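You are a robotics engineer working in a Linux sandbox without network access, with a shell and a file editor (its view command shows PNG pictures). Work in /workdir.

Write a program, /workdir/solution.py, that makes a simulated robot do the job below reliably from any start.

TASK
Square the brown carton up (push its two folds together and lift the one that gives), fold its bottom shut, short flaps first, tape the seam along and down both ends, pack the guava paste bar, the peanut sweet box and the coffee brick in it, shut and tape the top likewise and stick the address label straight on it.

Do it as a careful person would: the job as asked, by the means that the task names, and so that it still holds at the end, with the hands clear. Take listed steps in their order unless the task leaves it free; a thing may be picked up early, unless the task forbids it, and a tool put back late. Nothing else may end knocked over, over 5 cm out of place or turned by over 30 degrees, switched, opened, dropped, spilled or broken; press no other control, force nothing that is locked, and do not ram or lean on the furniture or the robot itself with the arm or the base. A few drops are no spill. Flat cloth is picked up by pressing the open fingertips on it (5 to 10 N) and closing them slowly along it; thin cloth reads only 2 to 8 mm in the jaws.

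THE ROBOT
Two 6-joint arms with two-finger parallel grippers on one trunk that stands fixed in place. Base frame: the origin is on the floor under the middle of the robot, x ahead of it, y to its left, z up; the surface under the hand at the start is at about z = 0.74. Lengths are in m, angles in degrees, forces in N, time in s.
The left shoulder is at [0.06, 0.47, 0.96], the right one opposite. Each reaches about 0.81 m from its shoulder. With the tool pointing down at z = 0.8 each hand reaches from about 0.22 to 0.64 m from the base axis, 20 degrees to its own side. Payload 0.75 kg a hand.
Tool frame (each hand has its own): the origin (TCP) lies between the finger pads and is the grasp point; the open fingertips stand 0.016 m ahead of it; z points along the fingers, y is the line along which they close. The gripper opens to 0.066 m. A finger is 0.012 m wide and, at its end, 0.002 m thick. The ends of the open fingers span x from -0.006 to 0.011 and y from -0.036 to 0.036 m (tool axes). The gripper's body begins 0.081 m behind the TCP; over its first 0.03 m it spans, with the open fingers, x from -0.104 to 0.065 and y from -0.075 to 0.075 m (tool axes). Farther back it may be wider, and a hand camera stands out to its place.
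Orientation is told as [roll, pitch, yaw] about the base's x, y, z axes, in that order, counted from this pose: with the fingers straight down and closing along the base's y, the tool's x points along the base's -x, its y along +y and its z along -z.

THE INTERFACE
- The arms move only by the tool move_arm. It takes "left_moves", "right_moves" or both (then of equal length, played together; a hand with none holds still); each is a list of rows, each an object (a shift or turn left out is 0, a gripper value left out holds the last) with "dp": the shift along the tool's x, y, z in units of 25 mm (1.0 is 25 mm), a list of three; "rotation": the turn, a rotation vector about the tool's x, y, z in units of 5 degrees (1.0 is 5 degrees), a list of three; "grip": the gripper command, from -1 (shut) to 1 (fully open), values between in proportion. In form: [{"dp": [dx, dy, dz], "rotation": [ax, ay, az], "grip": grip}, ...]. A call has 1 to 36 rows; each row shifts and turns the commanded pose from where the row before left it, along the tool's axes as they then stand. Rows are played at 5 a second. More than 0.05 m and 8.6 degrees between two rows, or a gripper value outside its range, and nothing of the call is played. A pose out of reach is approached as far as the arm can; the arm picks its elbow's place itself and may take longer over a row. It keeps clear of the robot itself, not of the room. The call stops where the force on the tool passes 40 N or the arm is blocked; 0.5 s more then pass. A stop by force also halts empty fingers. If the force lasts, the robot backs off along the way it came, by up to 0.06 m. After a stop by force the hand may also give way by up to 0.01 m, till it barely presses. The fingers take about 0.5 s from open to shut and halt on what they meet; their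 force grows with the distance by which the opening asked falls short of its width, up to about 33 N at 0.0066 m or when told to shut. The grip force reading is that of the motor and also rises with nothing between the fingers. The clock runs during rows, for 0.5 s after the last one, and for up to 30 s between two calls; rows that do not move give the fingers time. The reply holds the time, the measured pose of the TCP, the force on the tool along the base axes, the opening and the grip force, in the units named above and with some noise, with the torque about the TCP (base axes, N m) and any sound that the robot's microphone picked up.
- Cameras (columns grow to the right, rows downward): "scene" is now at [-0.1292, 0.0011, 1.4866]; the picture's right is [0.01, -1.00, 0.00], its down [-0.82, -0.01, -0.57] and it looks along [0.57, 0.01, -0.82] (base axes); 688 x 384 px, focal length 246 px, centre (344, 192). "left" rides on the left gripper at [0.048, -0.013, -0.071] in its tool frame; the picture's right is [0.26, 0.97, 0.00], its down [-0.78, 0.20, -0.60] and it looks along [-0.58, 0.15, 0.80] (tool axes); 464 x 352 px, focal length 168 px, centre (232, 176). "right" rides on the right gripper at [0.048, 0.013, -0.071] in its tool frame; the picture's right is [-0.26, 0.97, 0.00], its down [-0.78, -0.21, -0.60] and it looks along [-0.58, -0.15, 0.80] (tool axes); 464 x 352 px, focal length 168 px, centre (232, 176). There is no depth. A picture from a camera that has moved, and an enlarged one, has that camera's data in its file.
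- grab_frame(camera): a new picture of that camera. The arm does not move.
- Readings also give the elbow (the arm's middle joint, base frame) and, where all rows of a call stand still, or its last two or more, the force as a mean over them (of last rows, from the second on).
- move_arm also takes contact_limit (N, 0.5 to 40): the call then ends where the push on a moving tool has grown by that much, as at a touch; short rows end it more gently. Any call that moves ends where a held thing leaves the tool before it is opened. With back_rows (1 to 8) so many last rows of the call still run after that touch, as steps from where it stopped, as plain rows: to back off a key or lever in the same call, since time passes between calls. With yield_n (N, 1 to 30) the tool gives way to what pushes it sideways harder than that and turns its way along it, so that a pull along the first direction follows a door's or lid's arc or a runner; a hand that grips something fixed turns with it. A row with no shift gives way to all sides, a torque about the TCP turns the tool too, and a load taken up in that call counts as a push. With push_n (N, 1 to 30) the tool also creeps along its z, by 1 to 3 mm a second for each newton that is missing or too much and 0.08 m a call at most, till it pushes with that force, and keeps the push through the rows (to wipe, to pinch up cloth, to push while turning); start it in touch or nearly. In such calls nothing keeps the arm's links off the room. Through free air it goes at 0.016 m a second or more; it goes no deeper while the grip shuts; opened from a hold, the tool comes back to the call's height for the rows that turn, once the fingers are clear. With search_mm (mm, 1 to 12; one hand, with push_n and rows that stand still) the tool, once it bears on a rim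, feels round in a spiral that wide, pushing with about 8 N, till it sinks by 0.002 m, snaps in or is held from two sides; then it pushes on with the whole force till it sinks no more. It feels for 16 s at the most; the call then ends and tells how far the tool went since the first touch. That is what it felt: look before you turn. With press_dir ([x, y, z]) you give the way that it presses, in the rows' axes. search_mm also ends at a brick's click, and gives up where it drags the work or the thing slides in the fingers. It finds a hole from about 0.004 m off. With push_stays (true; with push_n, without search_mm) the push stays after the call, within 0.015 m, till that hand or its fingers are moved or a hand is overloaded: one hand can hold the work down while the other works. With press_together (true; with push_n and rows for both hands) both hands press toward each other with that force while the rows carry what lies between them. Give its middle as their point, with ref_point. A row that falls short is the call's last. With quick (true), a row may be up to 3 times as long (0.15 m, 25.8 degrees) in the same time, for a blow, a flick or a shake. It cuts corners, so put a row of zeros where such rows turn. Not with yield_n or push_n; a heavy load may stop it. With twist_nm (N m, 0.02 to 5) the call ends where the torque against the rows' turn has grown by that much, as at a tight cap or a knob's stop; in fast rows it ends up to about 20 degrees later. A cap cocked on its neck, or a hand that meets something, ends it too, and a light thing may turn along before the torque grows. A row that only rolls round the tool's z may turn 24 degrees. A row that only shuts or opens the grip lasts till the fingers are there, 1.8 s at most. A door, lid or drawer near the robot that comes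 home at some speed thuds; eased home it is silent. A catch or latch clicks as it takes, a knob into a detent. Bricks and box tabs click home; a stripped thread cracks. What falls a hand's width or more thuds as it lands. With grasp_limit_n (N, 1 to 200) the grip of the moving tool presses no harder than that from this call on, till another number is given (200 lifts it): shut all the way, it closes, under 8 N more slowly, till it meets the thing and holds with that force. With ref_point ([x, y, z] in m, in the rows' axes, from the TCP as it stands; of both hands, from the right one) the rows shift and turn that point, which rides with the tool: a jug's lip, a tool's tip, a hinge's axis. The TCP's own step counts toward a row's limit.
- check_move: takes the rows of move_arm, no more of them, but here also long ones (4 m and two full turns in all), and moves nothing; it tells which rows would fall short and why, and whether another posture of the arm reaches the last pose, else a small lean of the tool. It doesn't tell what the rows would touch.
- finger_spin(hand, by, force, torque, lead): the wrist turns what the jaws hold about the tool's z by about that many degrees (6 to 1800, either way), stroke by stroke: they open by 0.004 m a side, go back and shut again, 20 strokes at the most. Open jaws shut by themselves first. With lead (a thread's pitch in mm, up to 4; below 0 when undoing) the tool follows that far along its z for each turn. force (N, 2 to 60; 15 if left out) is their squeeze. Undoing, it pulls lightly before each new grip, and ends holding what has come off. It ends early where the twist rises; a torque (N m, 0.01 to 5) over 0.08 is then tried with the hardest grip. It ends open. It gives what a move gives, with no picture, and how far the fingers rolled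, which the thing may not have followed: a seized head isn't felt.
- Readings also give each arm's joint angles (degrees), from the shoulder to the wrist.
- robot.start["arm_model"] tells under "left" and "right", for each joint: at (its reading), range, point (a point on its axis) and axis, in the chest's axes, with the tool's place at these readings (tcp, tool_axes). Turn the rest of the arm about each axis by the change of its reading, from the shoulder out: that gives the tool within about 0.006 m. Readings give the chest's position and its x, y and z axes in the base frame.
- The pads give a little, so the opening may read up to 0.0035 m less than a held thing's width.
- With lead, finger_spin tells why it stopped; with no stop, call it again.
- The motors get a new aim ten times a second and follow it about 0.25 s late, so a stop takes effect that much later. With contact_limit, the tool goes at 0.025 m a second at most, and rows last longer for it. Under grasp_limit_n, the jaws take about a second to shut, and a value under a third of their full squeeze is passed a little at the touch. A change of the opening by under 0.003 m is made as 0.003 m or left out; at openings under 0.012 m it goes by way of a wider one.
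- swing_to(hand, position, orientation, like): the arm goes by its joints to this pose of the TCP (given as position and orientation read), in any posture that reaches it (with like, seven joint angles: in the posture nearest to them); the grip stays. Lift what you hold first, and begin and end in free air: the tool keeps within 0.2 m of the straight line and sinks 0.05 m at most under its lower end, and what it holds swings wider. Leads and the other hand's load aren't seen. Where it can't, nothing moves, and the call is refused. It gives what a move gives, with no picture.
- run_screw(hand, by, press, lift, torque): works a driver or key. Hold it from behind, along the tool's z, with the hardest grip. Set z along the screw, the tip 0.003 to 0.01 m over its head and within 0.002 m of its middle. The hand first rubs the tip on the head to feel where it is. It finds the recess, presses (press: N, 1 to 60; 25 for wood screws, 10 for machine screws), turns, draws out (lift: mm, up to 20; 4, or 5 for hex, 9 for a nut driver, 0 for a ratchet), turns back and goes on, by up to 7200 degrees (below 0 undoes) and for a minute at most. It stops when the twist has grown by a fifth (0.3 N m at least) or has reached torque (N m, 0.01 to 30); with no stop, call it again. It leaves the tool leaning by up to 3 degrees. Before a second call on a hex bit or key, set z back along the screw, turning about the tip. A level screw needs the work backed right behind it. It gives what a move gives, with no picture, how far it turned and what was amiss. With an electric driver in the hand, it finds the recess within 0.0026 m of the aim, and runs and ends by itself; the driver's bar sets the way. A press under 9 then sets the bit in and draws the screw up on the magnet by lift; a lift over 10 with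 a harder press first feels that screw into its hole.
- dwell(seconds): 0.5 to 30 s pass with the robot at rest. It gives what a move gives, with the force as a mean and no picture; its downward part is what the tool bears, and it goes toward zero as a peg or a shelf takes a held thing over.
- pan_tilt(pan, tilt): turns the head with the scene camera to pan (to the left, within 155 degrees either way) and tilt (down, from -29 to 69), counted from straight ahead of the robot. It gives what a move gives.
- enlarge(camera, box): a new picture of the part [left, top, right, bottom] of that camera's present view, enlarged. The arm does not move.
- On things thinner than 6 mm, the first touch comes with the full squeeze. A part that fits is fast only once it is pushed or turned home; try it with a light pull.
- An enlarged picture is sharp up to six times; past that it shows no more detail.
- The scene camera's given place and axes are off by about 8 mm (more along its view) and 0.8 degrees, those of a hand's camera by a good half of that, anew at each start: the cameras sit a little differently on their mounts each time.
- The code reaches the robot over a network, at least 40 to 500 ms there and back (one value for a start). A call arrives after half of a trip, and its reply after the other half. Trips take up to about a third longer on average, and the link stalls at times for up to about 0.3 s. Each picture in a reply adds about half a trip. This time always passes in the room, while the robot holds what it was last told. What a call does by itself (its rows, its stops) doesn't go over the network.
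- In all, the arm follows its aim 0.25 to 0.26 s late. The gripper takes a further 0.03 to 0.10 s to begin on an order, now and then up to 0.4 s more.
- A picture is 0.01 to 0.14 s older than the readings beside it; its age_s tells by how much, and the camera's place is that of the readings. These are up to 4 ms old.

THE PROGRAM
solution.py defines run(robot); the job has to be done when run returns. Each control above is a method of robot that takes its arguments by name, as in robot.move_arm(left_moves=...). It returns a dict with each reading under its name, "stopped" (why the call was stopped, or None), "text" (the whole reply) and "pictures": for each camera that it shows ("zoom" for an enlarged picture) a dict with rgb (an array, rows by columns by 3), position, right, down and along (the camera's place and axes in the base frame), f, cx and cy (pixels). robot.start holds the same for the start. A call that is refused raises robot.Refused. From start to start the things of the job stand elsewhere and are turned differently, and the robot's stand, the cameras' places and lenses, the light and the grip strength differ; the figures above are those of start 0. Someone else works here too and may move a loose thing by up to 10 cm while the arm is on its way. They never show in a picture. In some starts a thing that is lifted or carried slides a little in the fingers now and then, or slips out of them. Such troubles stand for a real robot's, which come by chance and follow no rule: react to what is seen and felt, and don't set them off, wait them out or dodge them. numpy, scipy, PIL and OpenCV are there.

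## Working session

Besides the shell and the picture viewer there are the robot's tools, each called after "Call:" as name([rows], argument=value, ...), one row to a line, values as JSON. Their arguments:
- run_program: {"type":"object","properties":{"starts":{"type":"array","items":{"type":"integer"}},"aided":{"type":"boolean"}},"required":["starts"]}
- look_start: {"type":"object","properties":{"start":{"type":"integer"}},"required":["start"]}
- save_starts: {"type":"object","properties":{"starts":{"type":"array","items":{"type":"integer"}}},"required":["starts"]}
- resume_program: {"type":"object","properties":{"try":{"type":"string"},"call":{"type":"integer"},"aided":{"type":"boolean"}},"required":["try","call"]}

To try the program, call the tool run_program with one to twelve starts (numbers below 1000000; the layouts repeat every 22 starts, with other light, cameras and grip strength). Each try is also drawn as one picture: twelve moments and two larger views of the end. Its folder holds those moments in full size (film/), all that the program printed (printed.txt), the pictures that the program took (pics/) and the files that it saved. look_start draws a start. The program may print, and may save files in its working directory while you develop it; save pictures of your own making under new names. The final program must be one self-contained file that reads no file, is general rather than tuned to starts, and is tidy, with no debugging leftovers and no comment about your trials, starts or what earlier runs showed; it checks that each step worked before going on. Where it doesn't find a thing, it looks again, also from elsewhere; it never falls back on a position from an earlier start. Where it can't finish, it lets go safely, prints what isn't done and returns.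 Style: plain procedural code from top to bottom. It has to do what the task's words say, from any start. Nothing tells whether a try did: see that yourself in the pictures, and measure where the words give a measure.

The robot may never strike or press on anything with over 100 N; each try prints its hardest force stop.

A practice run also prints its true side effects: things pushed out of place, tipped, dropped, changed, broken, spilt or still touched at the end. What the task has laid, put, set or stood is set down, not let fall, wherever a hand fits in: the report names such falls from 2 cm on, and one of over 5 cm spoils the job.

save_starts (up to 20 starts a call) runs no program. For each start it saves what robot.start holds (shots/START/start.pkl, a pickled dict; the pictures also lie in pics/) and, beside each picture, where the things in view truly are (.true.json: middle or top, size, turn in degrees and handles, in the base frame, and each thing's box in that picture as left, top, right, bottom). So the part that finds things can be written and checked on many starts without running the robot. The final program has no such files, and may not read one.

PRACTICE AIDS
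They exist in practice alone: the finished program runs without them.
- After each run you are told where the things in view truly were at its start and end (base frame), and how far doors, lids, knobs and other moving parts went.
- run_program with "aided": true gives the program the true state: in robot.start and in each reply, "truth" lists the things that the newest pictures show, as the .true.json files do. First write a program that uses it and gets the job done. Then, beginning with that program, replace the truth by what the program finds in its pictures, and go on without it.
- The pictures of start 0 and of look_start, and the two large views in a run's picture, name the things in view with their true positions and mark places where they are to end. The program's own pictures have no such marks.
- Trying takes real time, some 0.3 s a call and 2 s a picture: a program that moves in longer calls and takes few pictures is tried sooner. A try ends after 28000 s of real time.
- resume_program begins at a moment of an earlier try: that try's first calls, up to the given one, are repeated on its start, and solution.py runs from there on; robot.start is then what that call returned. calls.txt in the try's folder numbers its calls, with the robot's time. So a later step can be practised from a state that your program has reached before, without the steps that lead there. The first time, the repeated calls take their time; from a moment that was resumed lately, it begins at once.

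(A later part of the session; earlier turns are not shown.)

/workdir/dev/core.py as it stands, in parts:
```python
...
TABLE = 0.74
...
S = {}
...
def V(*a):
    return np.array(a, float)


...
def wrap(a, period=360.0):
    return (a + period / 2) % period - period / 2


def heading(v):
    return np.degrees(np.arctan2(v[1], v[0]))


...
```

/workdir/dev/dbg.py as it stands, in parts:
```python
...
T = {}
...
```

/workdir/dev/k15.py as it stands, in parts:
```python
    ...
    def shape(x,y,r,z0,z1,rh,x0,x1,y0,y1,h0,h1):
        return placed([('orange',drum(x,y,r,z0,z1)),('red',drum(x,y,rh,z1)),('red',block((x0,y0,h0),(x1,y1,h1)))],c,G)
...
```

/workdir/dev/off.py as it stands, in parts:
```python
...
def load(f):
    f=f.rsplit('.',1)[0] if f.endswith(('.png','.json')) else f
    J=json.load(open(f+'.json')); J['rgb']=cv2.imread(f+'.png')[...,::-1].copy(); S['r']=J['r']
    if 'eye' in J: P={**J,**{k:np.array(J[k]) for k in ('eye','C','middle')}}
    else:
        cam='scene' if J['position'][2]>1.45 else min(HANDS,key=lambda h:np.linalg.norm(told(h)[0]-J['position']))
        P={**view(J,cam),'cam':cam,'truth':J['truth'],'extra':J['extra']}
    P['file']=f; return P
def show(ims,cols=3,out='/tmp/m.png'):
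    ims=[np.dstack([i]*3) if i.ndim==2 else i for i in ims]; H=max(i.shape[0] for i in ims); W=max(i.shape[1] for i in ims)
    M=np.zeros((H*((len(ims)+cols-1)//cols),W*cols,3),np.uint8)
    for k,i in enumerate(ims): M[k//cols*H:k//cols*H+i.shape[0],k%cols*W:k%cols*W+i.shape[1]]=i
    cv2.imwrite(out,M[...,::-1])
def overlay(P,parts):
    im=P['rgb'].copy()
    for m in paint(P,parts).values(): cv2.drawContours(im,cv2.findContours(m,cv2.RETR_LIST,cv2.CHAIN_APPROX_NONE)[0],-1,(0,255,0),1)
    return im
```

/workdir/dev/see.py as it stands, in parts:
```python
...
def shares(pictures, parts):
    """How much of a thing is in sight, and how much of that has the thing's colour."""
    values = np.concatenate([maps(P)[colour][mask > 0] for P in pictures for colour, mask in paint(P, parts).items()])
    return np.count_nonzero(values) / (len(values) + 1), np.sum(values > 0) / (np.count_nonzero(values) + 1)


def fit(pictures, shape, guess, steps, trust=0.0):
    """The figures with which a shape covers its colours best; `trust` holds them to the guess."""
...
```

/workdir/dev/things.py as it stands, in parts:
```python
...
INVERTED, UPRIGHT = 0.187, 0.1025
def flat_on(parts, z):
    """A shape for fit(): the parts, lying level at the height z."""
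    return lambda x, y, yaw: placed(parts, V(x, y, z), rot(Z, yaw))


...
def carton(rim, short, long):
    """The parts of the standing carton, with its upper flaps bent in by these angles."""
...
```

```bash
cd /workdir/dev && cat flip.py pack.py tape.py mk.sh last.sh off.py k16.py k18.py dry.py look.py
```

```text
def flip(m, yaw, goal):
    """Turn the taped carton over about its diagonal, with open jaws wedged on two opposite corners."""
    def hands(middle, height, diagonal, turn, slant, out=0.0):
        poses = {}
        for h, side, roll in (('left', 1, turn - 18), ('right', -1, 180 - turn)):
            R = aim(diagonal + 90 * (1 + side), 90, roll) @ rot(Y, slant * np.sign(np.cos(np.radians(roll))))
            poses[h] = tip(middle + height * Z + side * (0.1226 + out) * along(diagonal), R)
        return poses
    def carried(*way, **options):
        move(**{h: [hands(*w)[h] for w in way] for h in HANDS}, push={h: -8.5 * SIDE[h] * along(way[-1][2]) for h in HANDS}, **options); sh('flip',*HANDS,a=True)
    d = yaw + 60
    ready = hands(m, 0.105, d, 0, 38, 0.012)
    for h, near in (('left', V(0, 0, 0, 0, 0, 0)), ('right', V(0, 0, 0, 55, 0, 60))):
        swing(h, back(ready[h], 0.1), near)
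    move(**{h: back(p, 0.02) for h, p in ready.items()}, grips=dict.fromkeys(HANDS, 1), speed=0.1)
    move(**ready, speed=0.04); learn(*HANDS)
    move(**hands(m, 0.105, d, 0, 38, 0.003), speed=0.03); sh('pre',*HANDS,a=True)
    carried((m, 0.105, d, 0, 38), hold=8); snap('caged')
    carried((m, 0.14, d, 0, 34), speed=0.04)
    expect(lambda: T['left wall']['centre'][2]>0.89)
    carried((goal, 0.2, 112, 0, 0), speed=0.06, turn=25); snap('up')
    carried(*[(goal, 0.2, 112, a, 0) for a in (30, 60, 90)], turn=30); snap('90')
    carried(*[(goal, 0.2, 112, a, 0) for a in (120, 150, 180)], turn=30); snap('180')
    carried((goal, 0.12, 120, 180, 34), speed=0.06, turn=25)
    carried((goal, 0.08, 120, 180, 38), speed=0.03, hold=2); snap('down')
    move(**hands(goal, 0.08, 120, 180, 38, 0.012), push=dict.fromkeys(HANDS, 0 * Z), speed=0.01); sh('open',*HANDS,a=True)
    move(**{h: back(S['goal'][h], 0.1) for h in HANDS}); snap('free')

# ---------------------------------------------------------------- packing

GOODS = {'guava paste bar': (V(0.11, 0.055, 0.038), 3.0), 'peanut sweet box': (V(0.125, 0.056, 0.038), 1.6), 'coffee brick': (V(0.13, 0.057, 0.042), 2.0)}
PITCH = 20


def ease(h, pose):
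    """How comfortably a pose is reached: degrees to the nearest joint limit, or to a straight wrist."""
    q = joints(h, pose)
    return min(margin(h, pose), q[2] - 35, abs(q[4]) - 8)


def item_pose(p, azimuth, up=0.0, lean=0.0):
    """The left hand round an item whose underside has its middle at p."""
    turn = rot(along(azimuth), lean)
    R = turn @ aim(azimuth, PITCH)
    return p + up * Z + turn @ (0.035 * Z - 0.002 * along(azimuth)), R


def draw_near(p, yaw, size):
    """Press on an item that lies too far off, and drag it toward the shoulder."""
    out = heading(p - SHOULDER['left'])
    def fingers(d, z):
        return poke(p - d * along(out) + (size[2] + z) * Z, out, np.interp(way - d, (0, 0.2), (12, 40)))
    way = np.linalg.norm((p - SHOULDER['left'])[:2]) - 0.52
    swing('left', fingers(0.03, 0.08))
    go('left', fingers(0, 0.025), grip=0); learn('left')
    go('left', fingers(0, 0.004), speed=0.03, push_n=5, press_dir=list(fingers(0, 0)[1].T @ -Z), hold=5); sh('on','left')
    go('left', fingers(way, 0.004), speed=0.05, push_n=5, press_dir=list(fingers(0, 0)[1].T @ -Z)); sh('drawn','left')
    go('left', fingers(way, 0.1)); learn('left')


def pick(name, p, yaw):
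    size, weight = GOODS[name]
    azimuth = max((yaw, yaw + 180), key=lambda a: min(ease('left', item_pose(p, a, z)) for z in (0, 0.1)))
    swing('left', item_pose(p, azimuth, 0.13))
    go('left', item_pose(p, azimuth, 0.07), grip=1)
    go('left', item_pose(p, azimuth, 0.045), speed=0.05); learn('left'); go('left', item_pose(p, azimuth, 0.04), speed=0.05); sh('over','left'); snap('over',k=1,cam='left')
    go('left', item_pose(p, azimuth), speed=0.05); sh('round','left')
    grip('left', -1, grasp_limit_n=14); sh("shut","left"); print(S['r']['left_grip_force'])
    expect(lambda: 0.045 < width('left') < 0.062)
    bear('left', weight, 0 * Z)
    go('left', item_pose(p, azimuth, 0.08), speed=0.1)
    go('left', item_pose(p + 0.3 * (V(0.4, 0.35, TABLE) - p), azimuth, 0.22)); item('up')


def place(m, yaw, side):
    """Lay the held item across the carton's floor: at its left end (1), its right end (-1) or in the middle (0)."""
    def at(n, e, z, lean):
        return item_pose(m + n * along(yaw) + e * along(yaw + 90) + (0.0075 + z) * Z, yaw, 0, lean)
    swing('left', at(0, 0.2, 0.23, -10))
    go('left', at(0, 0.03, 0.215, -10))
    go('left', at(0, 0.03, 0.195, -10), speed=0.05); learn('left'); snap('entry',k=1,cam='left'); item('entry')
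    go('left', [at(0, 0.02, 0.165, -8), at(0.02, 0.015, 0.125, -5), at(0.02, 0.01, 0.08, 0), at(0.006, 0.02 * side, 0.055, 10 * side)], speed=0.08); item('in')
    go('left', [at(0.006, 0.06 * side, 0.03, 22 * side), at(0.01, 0.089 * side, 0.012 * abs(side), 25 * side)], speed=0.05, hold=1); item('down'); snap('down')
    bear('left')
    grip('left', 1)
    go('left', [at(0.012, 0.075 * side, 0.04, 22 * side), at(0.016, 0.02 * side, 0.07, 10 * side), at(0.02, 0.01, 0.12, -5), at(0.02, 0.03, 0.19, -10)], speed=0.1); snap('out',k=1,cam='left'); item('out')
    go('left', at(0, 0.2, 0.23, -10))

# ---------------------------------------------------------------- taping

ROLLER, HANDLE = V(0.1415, -0.0505, 0), V(-0.047, -0.018, -0.006)


def gun_hold(slant):
    """The tool's axes in the gun's, with the fingers at that slant to the handle."""
    return rot(Y, -slant) @ DOWN @ rot(Z, 180)


def gun_pose(roller, yaw, lean):
    """The hand's pose that stands the gun on its roller there, with the handle leaning ahead along the seam."""
    x = rot(along(yaw), -lean) @ -Z
    R = np.stack([x, np.cross(-along(yaw), x), -along(yaw)], 1) @ S['gun'][1].T
    return roller - R @ S['gun'][0], R


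def take_gun(centre, G):
    p, R = centre + G @ HANDLE, G @ gun_hold(20)
    swing('right', (p + 0.14 * Z, R), V(0, 0, 0, 0, 0, -130))
    go('right', (p + 0.04 * Z, R), grip=0.5)
    learn('right')
    go('right', (p, R), speed=0.06)
    grip('right', -1, grasp_limit_n=200); sh('shut','right')
    S['gun'] = gun_hold(47).T @ (ROLLER - HANDLE), gun_hold(47).T
    bear('right', 4.5, gun_hold(47).T @ (V(0.02, 0, 0) - HANDLE), S['gun'][0])
    go('right', (p + 0.17 * Z, R), speed=0.08)


def hold_seam(m, yaw, rim):
    def fingers(z):
        return poke(m + 0.07 * along(yaw + 90) + (rim + z) * Z, yaw - 90, 48)
    swing('left', fingers(0.14), V(0, 0, 0, -90, 0, 90))
    go('left', fingers(0.075), grip=1)
    arrive('left')
    go('left', fingers(0.018), speed=0.05, push=-12 * Z); sh('seam','left',a=True)
    go('left', fingers(0.008), speed=0.02, grip=0.3, push=-16 * Z); sh('seam','left',a=True)
    press('left', 20); sh('held','left',a=True)


def roller():
    p, R = now('right')
    return p + R @ S['gun'][0]


def lay_gun(centre, G):
    def lying(z):
        R = G @ S['gun'][1].T
        return centre + G @ ROLLER + z * Z - R @ S['gun'][0], R
    go('right', [lying(0.2), lying(0.06)], speed=0.15)
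    learn('right'); gun_fix()
    go('right', lying(0.02), speed=0.05)
    go('right', lying(-0.004), speed=0.02, push=-2 * Z)
    bear('right')
    grip('right', 0.6)
    go('right', back(S['goal']['right'], 0.03), push=0 * Z, speed=0.05)
    shift('right', 0.12 * Z)


def tape(m, yaw, rim):
    n, t, end = along(yaw), along(yaw + 90), 0.1355
    def at(e, z, lean):
        return gun_pose(m + e * t + (rim + 0.002 + z) * Z, yaw, lean)
    def roll(tag, way, push, speed=0.025, **options):
        go('right', [at(*w) for w in way], speed=speed, push=push, **options); gs(tag,m,yaw)
    def anchor(z):
        return poke(m + 0.058 * n - 0.02 * t + (rim + z) * Z, -100, 50)
    go('right', at(-0.18, 0.02, 10), speed=0.12, turn=25)
    learn('right'); gun_fix()
    hold_seam(m, yaw, rim)
    m,yaw=box_truth((m,yaw)); n,t=along(yaw),along(yaw+90); expect(lambda: all(v['now']>87 for k,v in T.items() if k.endswith('flap') and v['at']==S['r']['clock'] and v['centre'][2]>TABLE+rim-0.02))
    go('right', at(-0.155, -0.06, 3), speed=0.05)
    arrive('right'); gun_fix(); gs('ready',m,yaw)
    roll('wall', [(-end + 0.01, -0.053, 3)], 5 * t + 2 * Z, hold=2)
    roll('up', [(-end + 0.012, -0.04, 3)], 6 * t + 2 * Z)
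    roll('up', [(-end + 0.012, -0.025, 3)], 6 * t + 2 * Z)
    roll('up', [(-end + 0.012, -0.008, 3)], 6 * t + 2 * Z)
    roll('round', [(-end + 0.002, 0.01, 5), (-end + 0.008, 0.022, 7), (-0.115, 0.02, 10)], 0 * t)
    roll('on', [(-0.115, 0.008, 10)], 1 * t - 8 * Z, hold=2)
    roll('top', [(-0.06, 0.008, 15), (-0.02, 0.008, 15)], 2 * t - 8 * Z, 0.04)
    expect(lambda: (roller()-m)@t>-0.06)
    p, R = S['goal']['left']
    go('left', [(p + 0.05 * Z, R), (p + V(0, 0.16, 0.08), R)], push=0 * Z)
    swing('left', back(anchor(0.05), 0.08))
    roll('mid', [(0.07, 0.008, 15)], 2 * t - 8 * Z, 0.04)
    go('left', anchor(0.03), grip=0.4)
    learn('left')
    go('left', anchor(0.004), speed=0.04, push=-10 * Z)
    press('left', 20); sh('anchor','left',a=True)
    roll('end', [(0.108, 0.008, 15)], 2 * t - 7 * Z, 0.03)
    roll('lift', [(0.115, 0.02, 15)], 0 * t, 0.03)
    roll('round', [(0.148, 0.016, 40), (0.152, 0.005, 52), (0.15, -0.012, 52)], 0 * t, 0.04)
    roll('press', [(end - 0.008, -0.012, 52)], -6 * t, hold=2)
    roll('down', [(end - 0.01, -0.048, 52)], -6 * t - 2 * Z)
    for lean in (44, 38, 32, 26):
        roll('lean%d'%lean, [(end - 0.01, -0.048, lean)], -6 * t, turn=12)
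    snap('cut',m+rim*Z+0.05*t,3)
    roll('off', [(end + 0.012, -0.045, 45), (end + 0.015, 0.0, 52), (0.13, 0.035, 55)], 0 * t, 0.05)
    roll('away', [(0.0, 0.035, 55), (-0.12, 0.035, 30)], 0 * t, 0.1)
    go('left', back(S['goal']['left'], 0.12), push=0 * Z)
#!/bin/bash
cd /workdir/dev; cat core.py cam.py see.py cal.py things.py dbg.py "$@" > ../solution.py; python3 -m py_compile ../solution.py
#!/bin/bash
# last.sh [head-lines] [cols] [width]: print + montage of newest run
d=$(ls -d /workdir/runs/*/ | sort | tail -1); cd $d; echo $d; date +%H:%M
[ "${1:-0}" != 0 ] && head -n $1 printed.txt | cut -c1-200
rm -f /tmp/m.png; ls s[0-9]*.png >/dev/null 2>&1 && python3 /workdir/dev/mont.py /tmp/m.png ${2:-3} ${3:-520} s[0-9]*.png
exit 0
# offline helpers
import json,glob,sys,time,pickle,os
for f in ('core','cam','see','cal','things'): exec(open(f'/workdir/dev/{f}.py').read())
np.set_printoptions(precision=2,suppress=True,linewidth=200)
def reset(): S.update(offset={h: np.zeros(6) for h in HANDS}, mount={c: np.zeros(6) for c in HANDS + ('scene',)})
reset()
def load(f):
    f=f.rsplit('.',1)[0] if f.endswith(('.png','.json')) else f
    J=json.load(open(f+'.json')); J['rgb']=cv2.imread(f+'.png')[...,::-1].copy(); S['r']=J['r']
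    if 'eye' in J: P={**J,**{k:np.array(J[k]) for k in ('eye','C','middle')}}
    else:
        cam='scene' if J['position'][2]>1.45 else min(HANDS,key=lambda h:np.linalg.norm(told(h)[0]-J['position']))
        P={**view(J,cam),'cam':cam,'truth':J['truth'],'extra':J['extra']}
    P['file']=f; return P
def show(ims,cols=3,out='/tmp/m.png'):
    ims=[np.dstack([i]*3) if i.ndim==2 else i for i in ims]; H=max(i.shape[0] for i in ims); W=max(i.shape[1] for i in ims)
    M=np.zeros((H*((len(ims)+cols-1)//cols),W*cols,3),np.uint8)
    for k,i in enumerate(ims): M[k//cols*H:k//cols*H+i.shape[0],k%cols*W:k%cols*W+i.shape[1]]=i
    cv2.imwrite(out,M[...,::-1])
def overlay(P,parts):
    im=P['rgb'].copy()
    for m in paint(P,parts).values(): cv2.drawContours(im,cv2.findContours(m,cv2.RETR_LIST,cv2.CHAIN_APPROX_NONE)[0],-1,(0,255,0),1)
    return im
exec(open('off.py').read())
ROLLER, HANDLE = V(0.1415, -0.0505, 0), V(-0.047, -0.016, -0.006)
def gun_hold(slant): return rot(Y, -slant) @ DOWN @ rot(Z, 180)
ims=[]
S['offset'],S['mount']=pickle.load(open('cal_start4.pkl','rb'))
L=json.load(open('../runs/088_start4/log.json')); fs=sorted(glob.glob('../runs/088_start4/s*.png'))
for i,k in enumerate((0,3,5,8,11,13)):
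    A,B=load(fs[2*i]),load(fs[2*i+1]); p,R=now('right'); c,G=np.array(L[k]['c']),np.array(L[k]['G'])
    def pose(*x):
        K=R@turned(V(*x[3:]))@gun_hold(47).T; return p+R@V(*x[:3])-K@HANDLE,K
    out=[]
    for parts in (GUN,GUN[1:],GUN[2:]):
      for Ps in ([B],[A,B]):
        t=time.time(); x,q=fit(Ps,lambda *x:placed(parts,*pose(*x)),np.zeros(6),V(.005,.002,.005,2,4,2),trust=100); e,K=pose(*x)
        out.append('%s %.2f'%((G.T@(e+K@ROLLER-c-G@ROLLER)*1000).round(),q))
    e0,K0=pose(*np.zeros(6)); print(*out,'nominal',(G.T@(e0+K0@ROLLER-c-G@ROLLER)*1000).round(),'%.1fs'%(time.time()-t)); print('     ',x*([1000]*3+[1]*3),'true',R.T@(c+G@HANDLE-p)*1000,rotvec(R.T@G@gun_hold(47)))
    if i<3: ims+=[overlay(P,placed(GUN,e,K)) for P in (A,B)]
show(ims[::2]+ims[1::2],3)
exec(open('off.py').read())
def things(T):
    out={}
    if 'inside' in T: y=T['inside']['yaw']+90; c=V(*T['inside']['top'])+0.045*along(y); out['carton']=(tube,range(-45,46,10),0,V(c[0],c[1],y),360)
    for k in GOODS:
        if k in T: out[k]=(ware(k),range(0,180,15),1,V(*T[k]['centre'][:2],T[k]['yaw']),180)
    k='red tape gun'
    if k in T: out['gun']=(flat_on(GUN,0.769),range(-180,180,10),-1,V(*T[k]['centre'][:2],T[k]['yaw']),360)
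    k='address label'
    if k in T: out['label']=(flat_on(LABEL,0.815),range(-90,90,15),-1,V(*T[k]['centre'][:2],T[k]['yaw']+90),180)
    return out
def report(tag,Ps,T):
    line=tag
    for k,(shape,yaws,side,g,per) in things(T).items():
        x=search(Ps[0],shape,yaws,side)
        if x is None: line+=' |%s none'%k[:3]; continue
        P=Ps[0]
        if len(Ps)>1: P=Ps[2 if k=='carton' else 1 if side>0 else 3]; x=fit([P],shape,x,V(.005,.005,3))
        line+=' |%s %3.0f %3.0f %4.1f (%2.0f %2.0f)'%(k[:3],*(1000*(x-g)[:2]),wrap(x[2]-g[2],per),*(100*V(*shares([P],shape(*x)))))
    print(line)
if __name__=='__main__':
  for run in ('090_start5','090_start2','090_start10'):
    Ps=[load(f) for f in sorted(glob.glob(f'../runs/{run}/s0*.png'))]; report(run,Ps,Ps[-1]['truth'])
  for s in range(20):
    st=pickle.load(open(f'../shots/{s}/start.pkl','rb')); tr=json.load(open(f'../shots/{s}/pics/000_scene.true.json')); tr=tr if isinstance(tr,list) else tr['things']
    report('%2d'%s,[view(st['pictures']['scene'],'scene')],{t['name'].replace('brown carton ',''):t for t in tr})
# python3 dry.py : dry-run ../solution.py, printing reach margins per move
import sys,pickle,collections
src=open('/workdir/solution.py').read()
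exec(src)
st=pickle.load(open('/workdir/shots/5/start.pkl','rb'))
class Fake:
    start=st
    def reply(s):
        r=dict(S['r']); r['stopped']=None; r.pop('truth',None)
        for h in HANDS:
            p,R=S['goal'][h]; r[h+'_position']=list(p); r[h+'_orientation']=list(Rot.from_matrix(R@DOWN).as_euler('xyz',degrees=True)); r[h+'_joint angles']=list(np.insert(S['q'][h]*SENSE[h],2,0))
        return r
    def move_arm(s,**k):
        import traceback
        f=[f for f in traceback.extract_stack() if f.name not in ('play','move','go','shift','move_arm','grip','together','touch')][-1]
        out=[]
        for h,L in Q.items():
            L=np.array(L); i=L[:,0].argmin(); j=np.abs(np.diff(L[:,4])).max() if len(L)>1 else 0
            if L[i,0]<LIM or j>20 or np.abs(L[:,5]).min()<12 or ALL: out.append('%s m=%.0f q=%s q5min=%.0f dq4=%.0f'%(h[0],L[i,0],L[i,1:].round().astype(int),np.abs(L[:,5]).min(),j))
        if out: print(f.name,f.lineno,' | '.join(out))
        Q.clear(); return s.reply()
    def swing_to(s,hand,position,orientation,like):
        q=np.delete(like,2)*SENSE[hand]; S['q'][hand]=q; S['goal'][hand]=forward(hand,q); print('swing',hand,q.round(),round(margin(hand,S['goal'][hand],q))); return s.reply()
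    def __getattr__(s,n): return lambda **k: s.reply()
Q=collections.defaultdict(list); LIM=8; ALL=len(sys.argv)>1
def check_reach(h,pose,q): Q[h].append([margin(h,pose,q),*q])
def sh(*a,**k): pass
def snap(*a,**k): pass
def picture(*a): pass
def learn(*a): pass
def expect(*a): pass
DRY=True
begin(Fake()); main(S['robot'])
def look_from(h, eye, target, az, name, near=np.zeros(6), k=1, up=0):
    """hand camera at eye looking at target (target `up` degrees above the picture's middle)"""
    z=unit(target-eye); best=None
    a=V(-0.58,0.15*SIDE[h],0.80); r=V(0.26*SIDE[h],0.97,0); a=rot(r,up)@a
    if a[0]<-0.58: a=rot(r,-2*up)@a
    for roll in range(-180,180,15):
        C=frame(z,np.cross(z,rot(z,roll)@np.cross(Z,z)))  # any frame with z
        M=frame(a,r); R=C@M.T; p=eye-R@V(0.048,-0.013*SIDE[h],-0.071)
        s=min(margin(h,(p,R),near),25)+100*min((p+R@V(0,0,0.02))[2]-0.80,0.1)
        if best is None or s>best[0]: best=(s,(p,R))
    print(name,round(best[0]),best[1][0]); swing(h,best[1],near)
    snap(name,target,k,cam=h)
```

```bash
cd /workdir/dev && for f in e30 e31 e32 e33 e34 e35 e36 e37 e38 e39; do echo "## $f"; cat $f.py; done; ls ../runs | tail -30; nproc; free -g
```

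```text
## e30
def main(robot):
    m,yaw=box_truth((V(0.423,0.01,0.74),-3)); rim=0.1025
    left = along(yaw + 90)
    def hands(angle, lift=0.0):
        a = np.radians(angle)
        e, z = 0.122 - 0.048 * np.sin(a) + 0.005 * np.cos(a), rim - 0.003 + 0.048 * np.cos(a) + 0.005 * np.sin(a) + lift
        return {h: poke(m + side * e * left + z * Z, yaw - side * 90, np.interp(angle, (0, 90, 135), (55, 38, 29))) for h, side in zip(HANDS, (1, -1))}
    def way(*angles):
        return {h: [hands(a)[h] for a in angles] for h in HANDS}
    def fl(tag):
        if DRY: return
        picture('scene'); picture('left'); print(tag,round(S['r']['clock']),[(T[k]['now'],T[k]['at']==S['r']['clock']) for k in ('left top flap','right top flap')],heard())
    for h in HANDS: swing(h,back(hands(-40,0.03)[h],0.03))
    move(**hands(-40, 0.03), grips=dict.fromkeys(HANDS, -1),grasp_limit_n=200)
    move(**hands(-18), speed=0.05)
    learn(*HANDS)
    move(**way(0, 15, 30, 45), speed=0.06, push={'left': -3 * left - 2 * Z, 'right': 3 * left - 2 * Z})
    move(**way(60, 75, 90, 105), speed=0.06, push=dict.fromkeys(HANDS, -5 * Z))
    for hold in (6,6,6,29,29):
        move(**way(120, 138), speed=0.05, push={'left': 4 * left - 5 * Z, 'right': -4 * left - 5 * Z}); fl('bent')
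        take(robot.dwell(seconds=hold)); fl('held')
        move(**way(120, 100, 80,65), speed=0.08, push=dict.fromkeys(HANDS, 0 * Z)); fl('rest')
        take(robot.dwell(seconds=8)); fl('later')
        move(**way(90, 105), speed=0.06, push=dict.fromkeys(HANDS, -3 * Z))
    move(**way(80,65), speed=0.08, push=dict.fromkeys(HANDS, 0 * Z)); snap('short')
    if not DRY: print({k:T[k]['centre'] for k in GOODS})
## e31
def main(robot):
    m,yaw=box_truth((V(0.423,0.01,0.74),-3))
    if DRY:
        for h in HANDS: swing(h,poke(m+V(0,SIDE[h]*0.08,0.13),-90*SIDE[h],43))
    start_long(m,yaw,0.1025)
## e32
def main(robot):
    m,yaw=box_truth((V(0.423,0.01,0.74),-3))
    if DRY:
        for h in HANDS: swing(h,poke(m+V(0,SIDE[h]*0.08,0.13),-90*SIDE[h],43))
    start_long(m,yaw,0.1025)
    m2,yaw=box_truth((m,yaw)); print(m2,yaw); expect(lambda: np.linalg.norm(m2-m)<0.02)
    yaw=wrap(yaw,180)
    carry((m2,yaw),(V(0.405,-0.015,TABLE),61),0.07)
    m,yaw=box_truth((V(0.405,-0.015,TABLE),61)); print(m,yaw)
## e33
def main(robot):
    m,yaw=box_truth((V(0.4188,-0.0127,TABLE),57)); print(m,yaw)
    if DRY:
        swing('left',poke(V(0.3,0.2,0.9),-70,56)); swing('right',poke(V(0.45,-0.2,0.9),105,50))
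    move(**{h:(S['goal'][h][0]+0.08*Z,S['goal'][h][1]) for h in HANDS})
    fold_long(m,yaw,0.1025)
## e34
def main(robot):
    import sys
    rim=0.1025 if not DRY or len(sys.argv)<3 else 0.187
    m,yaw=box_truth((V(0.41,-0.016,TABLE),60)); print(m,yaw)
    if DRY:
        swing('left',poke(V(0.45,0.05,0.92),-100,55)); swing('right',poke(V(0.39,-0.07,0.92),88,55))
    move(**{h:(S['goal'][h][0]+V(0,SIDE[h]*0.12,0.06),S['goal'][h][1]) for h in HANDS})
    c,G=gun_truth(); take_gun(c,G)
    tape(m,yaw,rim)
    snap('near',m+rim*Z+0.06*along(yaw+90),4)
    lay_gun(c,G); snap('done',m+rim*Z,4)
    t,n=along(yaw+90),along(yaw)
    look_from('right',m-0.22*t-0.11*n+(rim+0.04)*Z,m-0.12*t+(rim-0.04)*Z,0,'far',k=2)
## e35
def main(robot):
    m,yaw=box_truth(None); print(m,yaw); sh('x',*HANDS,a=True); t,n=along(yaw+90),along(yaw)
    S['gun'] = gun_hold(47).T @ (ROLLER - HANDLE), gun_hold(47).T
    gs('x',m,yaw)
    p=m+0.135*t+0.08*Z-0.02*n
    snap('a',p,6); snap('c',k=1,cam='right')
    settle('left',-20*Z)
    go('left',back(S['goal']['left'],0.1),push=0*Z)
    gs('x',m,yaw)
    look_from('left',p+0.17*n+0.0*t+0.03*Z,p+0.03*Z,0,'side',k=2)
    snap('side',k=1,cam='left'); gs('x',m,yaw)
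## e36
def main(robot):
    S['gun'] = gun_hold(47).T @ (ROLLER - HANDLE), gun_hold(47).T
    bear('right', 4.5, gun_hold(47).T @ (V(0.02, 0, 0) - HANDLE), S['gun'][0]); gun_fix()
    p=V(0.42,-0.02,0.99); go('right',gun_pose(V(0.55,-0.14,0.97),70,30))
    go('right',gun_pose(p,90,40)); learn('right'); gun_fix()
    c,G=gun_truth(); p=c+G@ROLLER
    look_from('left',p-0.15*G[:,2]+0.001*Z,p,0,'plate',k=3,up=28); print(gun_truth())
    look_from('left',p-0.2*G[:,2]-0.06*G[:,0],p-0.06*G[:,0],0,'plate',k=1.7,up=25)
    look_from('left',p-0.1*G[:,2]+0.12*G[:,1],p,0,'back',k=3,up=28)
    snap('scene',p,6)
## e37
def main(robot):
    m,yaw=V(0.4171,-0.0155,0.74),58; t,n=along(yaw+90),along(yaw); rim=0.1025; end=0.1355
    S['gun'] = gun_hold(47).T @ (ROLLER - HANDLE), gun_hold(47).T
    bear('right', 4.5, gun_hold(47).T @ (V(0.02, 0, 0) - HANDLE), S['gun'][0]); gun_fix()
    settle('right',2*t-8*Z)
    def at(e, z, lean, side=-0.004):
        return gun_pose(m + e * t + side*n + (rim + 0.002 + z) * Z, yaw, lean)
    def roll(tag, way, push, speed=0.025, **options):
        go('right', [at(*w) for w in way], speed=speed, push=push, **options); gs(tag,m,yaw)
    gs('start',m,yaw)
    roll('end',[(0.1,0.01,15)],2*t-7*Z)
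    roll('lift',[(0.1,0.028,15)],1*t+1*Z)
    roll('over',[(0.13,0.028,40)],2*t+1*Z,0.04)
    roll('round',[(0.146,0.015,52),(0.146,-0.012,52)],2*t,0.04)
    roll('press',[(end-0.004,-0.012,52)],-4*t,hold=2)
    for z in (-0.025,-0.04):
        roll('down',[(end-0.006,z,52)],-5*t)
    snap('down',m+end*t+0.08*Z,6)
    for lean in (46, 42, 38, 32):
        roll('lean%d'%lean, [(end - 0.006, -0.04, lean)], -5 * t, turn=12)
    roll('off', [(end + 0.012, -0.04, 45), (end + 0.015, 0.0, 52), (0.13, 0.04, 55),(0,0.04,50)], 0 * t, 0.05)
    snap('cut',m+end*t+0.08*Z,6)
## e38
def main(robot):
    m,yaw=V(0.41,-0.045,0.74),61; t,n=along(yaw+90),along(yaw); end=0.1355
    take(robot.pan_tilt(pan=0,tilt=48))
    swing('left',poke(V(0.35,0.35,1.0),0,10))
    c,G=gun_truth(); take_gun(c,G)
    def at(e, z, lean):
        return gun_pose(m + e * t + z * Z, yaw, lean)
    go('right',at(-0.18,0.19,10),speed=0.12,turn=25); learn('right'); gun_fix()
    import io,contextlib
    for rim in (0.189,0.1045):
      for k,w in enumerate([(-0.155,-0.055,3),(-0.14,0.0,3),(-0.06,0.012,15),(0.1,0.012,15),(0.125,0.012,35),(0.14,0.0,52),(0.14,-0.04,52),(0.14,-0.04,35)]):
        go('right',at(w[0],w[1]+rim,w[2]),speed=0.07)
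        with contextlib.redirect_stdout(io.StringIO() if (k not in (0,3,6)) else __import__('sys').stdout): gs('%d'%k,m,yaw)
        if k in (0,3,5): snap('s%d'%k,m+w[0]*t+(rim+0.05)*Z,4); snap('h%d'%k,k=1,cam='right')
      go('right',at(0,0.16,20))
## e39
VIEWS=[(46,27,58,-53,88,-55),(58,28,86,-69,87,14),(58,-4,129,-97,53,-94),(46,26,50,-40,76,-145),(48,26,69,-39,79,-33),(40,19,52,19,77,71),(34,17,51,21,63,134),(4,6,120,88,65,-134),(3,-2,122,92,57,-101),(52,-6,138,36,-34,-53),(56,-4,138,54,-48,100),(0,0,132,-83,-41,149),(-3,17,126,-73,-82,58)]
PARK=V(-10,-15,100,0,80,0)
def mirrored(h,q): return V(*q)*SENSE[h]
def to(h,q): q=mirrored(h,q); swing(h,forward(h,q),q)
def main(robot):
    take(robot.pan_tilt(pan=0,tilt=42))
    to('left',PARK); to('right',PARK)
    P=picture('scene'); keep('scene',P)
    for p,k in (((0.76,0,0.87),4),((0.45,0.35,0.76),4),((0.45,0,0.76),3),((0.5,-0.4,0.78),4)): keep('scene_z',zoom('scene',P,V(*p),k))
    for h in HANDS:
        for q in VIEWS:
            to(h,q); take(robot.dwell(seconds=0.5)); P=picture(h); keep(h,P,q=read_joints(h),slip=S['slip'][h]); keep(h+'_z',zoom(h,P,V(0.76,0,0.87),2),q=read_joints(h),slip=S['slip'][h])
        to(h,PARK)
    print(S['r']['clock'])
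072_start5
073_start5
074_start5
075_start5
076_start5
077_start5
078_start5
079_start5
080_start5
081_start5
082_start5
083_start5
084_start5
085_start5
086_start5
087_start5
088_start1
088_start2
088_start3
088_start4
089_start3
089_start4
089_start5
090_start10
090_start2
090_start5
091_start10
091_start2
091_start4
091_start5
2
               total        used        free      shared  buff/cache   available
Mem:               3           0           3           0           0           3
Swap:              0           0           0
```

```bash
cd /workdir/runs && for r in 040 045 056 064 068 071 073 075 076 080; do echo $r $(ls ${r}_start5/s*.png 2>/dev/null | xargs -n1 basename | tr '\n' ' '); done; python3 -c "
import json
J=json.load(open('076_start5/'+sorted(__import__('os').listdir('076_start5'))[-1])) if 0 else None
import glob
f=sorted(glob.glob('076_start5/s*.json'))[-1]; J=json.load(open(f)); print(f,J.keys()); 
for k,v in J['truth'].items(): print(k,v)
"
```

```text
040 s01_45.png s02_90.png s03_stood.png
045 s01_carried.png
056 s01_long.png s02_back.png
064 s01_near.png s02_gun.png s03_far.png
068 s01_caged.png s02_up.png s03_90.png s04_180.png s05_down.png s06_free.png
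071 s01_over.png s02_entry.png s03_down.png s04_out.png s05_over.png s06_entry.png s07_down.png s08_out.png s09_over.png s10_entry.png s11_down.png s12_out.png
073 s01_short.png
075 s01_leant.png s02_off.png s03_carried.png
076 s01_long.png s02_back.png
080 s01_cut.png s02_near.png s03_done.png s04_far.png
076_start5/s02_back.json dict_keys(['position', 'right', 'down', 'along', 'f', 'cx', 'cy', 'age_s', 'truth', 'extra', 'r'])
brown carton {'name': 'brown carton', 'centre': [0.463, 0.058, 0.792], 'size': [0.24, 0.101, 0.004], 'yaw': -32.0, 'tilt': 90, 'foot_top_z': [0.742, 0.843], 'at': 719.5}
guava paste bar {'name': 'guava paste bar', 'centre': [0.492, -0.048, 0.766], 'size': [0.11, 0.055, 0.038], 'yaw': 63.0, 'tilt': 0, 'foot_top_z': [0.747, 0.785], 'at': 719.5}
coffee brick {'name': 'coffee brick', 'centre': [0.419, -0.001, 0.764], 'size': [0.13, 0.057, 0.042], 'yaw': 59.0, 'tilt': 0, 'foot_top_z': [0.743, 0.785], 'at': 719.5}
address label {'name': 'address label', 'centre': [0.41, -0.486, 0.815], 'size': [0.076, 0.114, 0.0], 'yaw': -89.0, 'tilt': 0, 'foot_top_z': [0.814, 0.816], 'at': 719.5}
left wall {'name': 'brown carton left wall', 'centre': [0.313, 0.048, 0.792], 'moves': 'turns', 'axis': [0.0, 0.0, -1.0], 'pivot': [0.27, -0.025, 0.792], 'now': 90.0, 'shut_open': [90.0, 0.0], 'at': 719.5}
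red tape gun {'name': 'red tape gun', 'centre': [0.501, -0.308, 0.769], 'size': [0.307, 0.125, 0.058], 'yaw': -4.0, 'tilt': 0, 'foot_top_z': [0.74, 0.798], 'handles': [[0.407, -0.318, 0.769]], 'at': 719.5}
right top flap {'name': 'brown carton right top flap', 'centre': [0.484, -0.057, 0.841], 'handles': [[0.455, -0.039, 0.843]], 'moves': 'turns', 'axis': [-0.52, -0.85, 0.0], 'pivot': [0.521, -0.079, 0.839], 'now': 87.5, 'shut_open': [90.0, 0.0], 'at': 719.5}
left top flap {'name': 'brown carton left top flap', 'centre': [0.35, 0.025, 0.841], 'handles': [[0.38, 0.007, 0.843]], 'moves': 'turns', 'axis': [0.52, 0.85, 0.0], 'pivot': [0.313, 0.048, 0.839], 'now': 87.5, 'shut_open': [90.0, 0.0], 'at': 719.5}
right wall {'name': 'brown carton right wall', 'centre': [0.521, -0.08, 0.792], 'moves': 'turns', 'axis': [0.0, 0.0, -1.0], 'pivot': [0.564, -0.006, 0.792], 'now': 90.0, 'shut_open': [90.0, 0.0], 'at': 719.5}
back top flap {'name': 'brown carton back top flap', 'centre': [0.389, -0.061, 0.869], 'handles': [[0.404, -0.037, 0.891]], 'moves': 'turns', 'axis': [-0.85, 0.52, 0.0], 'pivot': [0.371, -0.09, 0.843], 'now': 52.2, 'shut_open': [90.0, 0.0], 'at': 719.5}
back wall {'name': 'brown carton back wall', 'centre': [0.371, -0.09, 0.792], 'moves': 'turns', 'axis': [0.0, 0.0, -1.0], 'pivot': [0.475, -0.151, 0.792], 'now': 90.0, 'shut_open': [90.0, 0.0], 'at': 719.5}
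front top flap {'name': 'brown carton front top flap', 'centre': [0.445, 0.029, 0.869], 'handles': [[0.43, 0.006, 0.891]], 'moves': 'turns', 'axis': [0.85, -0.52, 0.0], 'pivot': [0.463, 0.058, 0.843], 'now': 52.3, 'shut_open': [90.0, 0.0], 'at': 719.5}
right bottom flap {'name': 'brown carton right bottom flap', 'centre': [0.484, -0.057, 0.745], 'handles': [[0.469, -0.015, 0.745]], 'moves': 'turns', 'axis': [0.52, 0.85, 0.0], 'pivot': [0.521, -0.079, 0.746], 'now': 89.7, 'shut_open': [90.0, 0.0], 'at': 719.5}
label feeder {'name': 'label feeder', 'centre': [0.436, -0.485, 0.777], 'size': [0.12, 0.118, 0.075], 'yaw': -89.0, 'tilt': 0, 'foot_top_z': [0.74, 0.815], 'at': 719.5}
leaflet {'name': 'leaflet', 'centre': [0.828, -0.103, 0.873], 'size': [0.42, 0.193, 0.265], 'yaw': -85.0, 'tilt': 0, 'foot_top_z': [0.74, 1.005], 'at': 719.5}
left bottom flap {'name': 'brown carton left bottom flap', 'centre': [0.35, 0.025, 0.745], 'handles': [[0.365, -0.016, 0.745]], 'moves': 'turns', 'axis': [-0.52, -0.85, 0.0], 'pivot': [0.313, 0.048, 0.746], 'now': 89.7, 'shut_open': [90.0, 0.0], 'at': 719.5}
front bottom flap {'name': 'brown carton front bottom flap', 'centre': [0.44, 0.021, 0.742], 'handles': [[0.389, 0.012, 0.742]], 'moves': 'turns', 'axis': [-0.85, 0.52, 0.0], 'pivot': [0.463, 0.058, 0.742], 'now': 90.0, 'shut_open': [90.0, 0.0], 'at': 719.5}
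```

```bash
cd /workdir && ls runs/091_start5/ runs/091_start5/pics | head -60; ls runs/090_start5/
```

```text
runs/091_start5/:
cal.pkl
calls.txt
film
film.png
pics
printed.txt
solution.py

runs/091_start5/pics:
000_left.json
000_left.png
000_right.json
000_right.png
000_scene.json
000_scene.png
004_left.json
004_left.png
005_right.json
005_right.png
006_scene.json
006_scene.png
007_zoom.json
007_zoom.png
010_zoom.json
010_zoom.png
011_zoom.json
011_zoom.png
015_zoom.json
015_zoom.png
016_zoom.json
016_zoom.png
020_zoom.json
020_zoom.png
021_zoom.json
021_zoom.png
025_zoom.json
025_zoom.png
026_zoom.json
026_zoom.png
029_zoom.json
029_zoom.png
030_zoom.json
030_zoom.png
034_zoom.json
034_zoom.png
035_zoom.json
035_zoom.png
039_zoom.json
039_zoom.png
040_zoom.json
040_zoom.png
044_zoom.json
044_zoom.png
045_zoom.json
045_zoom.png
046_zoom.json
046_zoom.png
047_zoom.json
047_zoom.png
calls.txt
film
film.png
pics
printed.txt
s01_all.json
s01_all.png
s02_goods.json
s02_goods.png
s03_carton.json
s03_carton.png
s04_gun.json
s04_gun.png
solution.py
```

```bash
cd /workdir/dev && cat > k20.py <<'EOF'
exec(open('off.py').read())
S['offset'],S['mount']=pickle.load(open('cal_start5.pkl','rb'))
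def truth_box(T):
    a=[T[k] for k in ('left wall','right wall')]; m=(V(*a[0]['centre'])+V(*a[1]['centre']))/2; return V(m[0],m[1],wrap(heading(V(*a[0]['centre'])-m)-90,180))
ims=[]
for f,rim,sh,lo in (('040_start5/s03_stood',INVERTED,0,0),('045_start5/s01_carried',INVERTED,84,0),('056_start5/s02_back',INVERTED,87,52),('064_start5/s01_near',INVERTED,90,90),('068_start5/s06_free',UPRIGHT,0,0),('073_start5/s01_short',UPRIGHT,78,0),('075_start5/s03_carried',UPRIGHT,84,10),('076_start5/s02_back',UPRIGHT,87,52),('080_start5/s03_done',UPRIGHT,90,90)):
    P=load('../runs/'+f); g=truth_box(P['truth']); shape=flat_on(carton(rim,sh,lo),TABLE); t=time.time()
    x=fit([P],shape,g+V(0.02,-0.015,6),V(.01,.01,4))
    print(f,(x-g)*(1000,1000,1),shares([P],shape(*x)),'%.2f'%(time.time()-t)); ims.append(overlay(P,shape(*x)))
show([cv2.resize(i,None,fx=0.75,fy=0.75) for i in ims],3)
EOF
python3 k20.py
```

```text
040_start5/s03_stood [4.18 0.16 1.52] (np.float64(0.9912566879812084), np.float64(0.98254955020844)) 0.07
045_start5/s01_carried [6.85 0.32 1.1 ] (np.float64(0.9534424569692879), np.float64(0.9748504477717603)) 0.06
056_start5/s02_back [ 6.79 -0.67  1.94] (np.float64(0.9016858416315705), np.float64(0.9792066669390089)) 0.07Traceback (most recent call last):
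  File "/workdir/dev/k20.py", line 7, in <module>
    P=load('../runs/'+f); g=truth_box(P['truth']); shape=flat_on(carton(rim,sh,lo),TABLE); t=time.time()
                            ~~~~~~~~~^^^^^^^^^^^^
  File "/workdir/dev/k20.py", line 4, in truth_box
    a=[T[k] for k in ('left wall','right wall')]; m=(V(*a[0]['centre'])+V(*a[1]['centre']))/2; return V(m[0],m[1],wrap(heading(V(*a[0]['centre'])-m)-90,180))
       ~^^^
KeyError: 'right wall'
```

View /tmp/m.png

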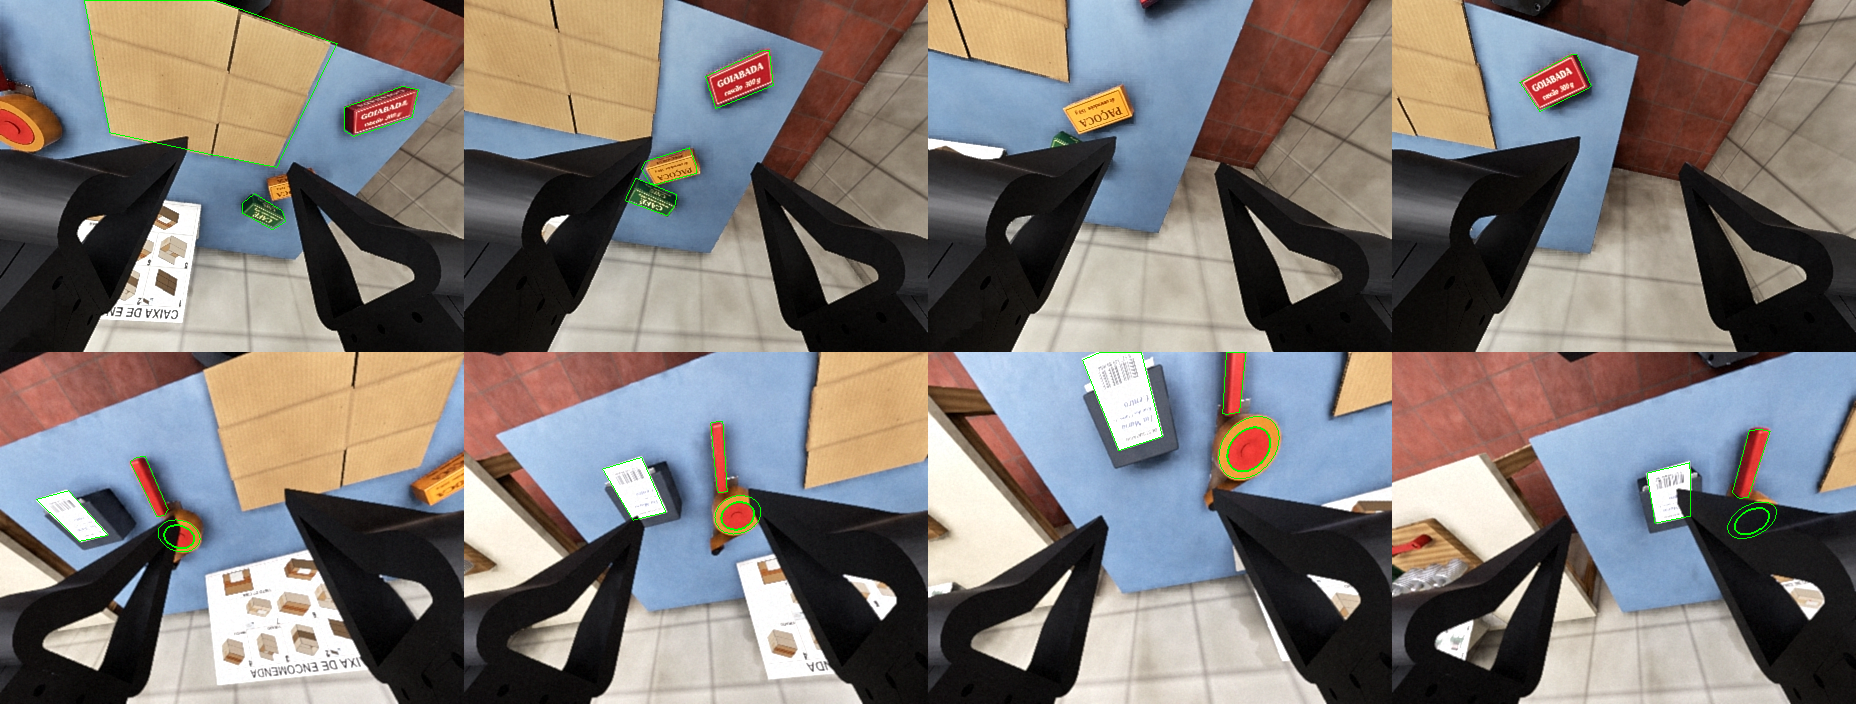

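```bash
cd /workdir/dev && python3 - <<'EOF'
s=open('k20.py').read()
s=s.replace("    a=[T[k]","    if 'right wall' not in T or 'left wall' not in T: return V(0.387,0.012,63) if 'rim' not in globals() or rim>0.15 else V(0.417,-0.0155,58)\n    a=[T[k]")
open('k20.py','w').write(s)
EOF
python3 k20.py
```

```text
040_start5/s03_stood [4.18 0.16 1.52] (np.float64(0.9912566879812084), np.float64(0.98254955020844)) 0.07
045_start5/s01_carried [6.85 0.32 1.1 ] (np.float64(0.9534424569692879), np.float64(0.9748504477717603)) 0.06
056_start5/s02_back [ 6.79 -0.67  1.94] (np.float64(0.9016858416315705), np.float64(0.9792066669390089)) 0.07
064_start5/s01_near [ 9.95 -0.48  2.04] (np.float64(0.8087567352322644), np.float64(0.9946532703521918)) 0.08
068_start5/s06_free [4.06 0.5  0.83] (np.float64(0.9841632906239702), np.float64(0.9835345557678293)) 0.06
073_start5/s01_short [5.24 1.48 1.03] (np.float64(0.9233627400103789), np.float64(0.9809144861073644)) 0.06
075_start5/s03_carried [6.69 4.34 0.76] (np.float64(0.9208182577233509), np.float64(0.9749892955192303)) 0.07
076_start5/s02_back [3.94 1.06 1.1 ] (np.float64(0.8916067719618068), np.float64(0.9752807105748282)) 0.07
080_start5/s03_done [4.02 1.63 1.24] (np.float64(0.8015636634400596), np.float64(0.9711454724904689)) 0.06
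```

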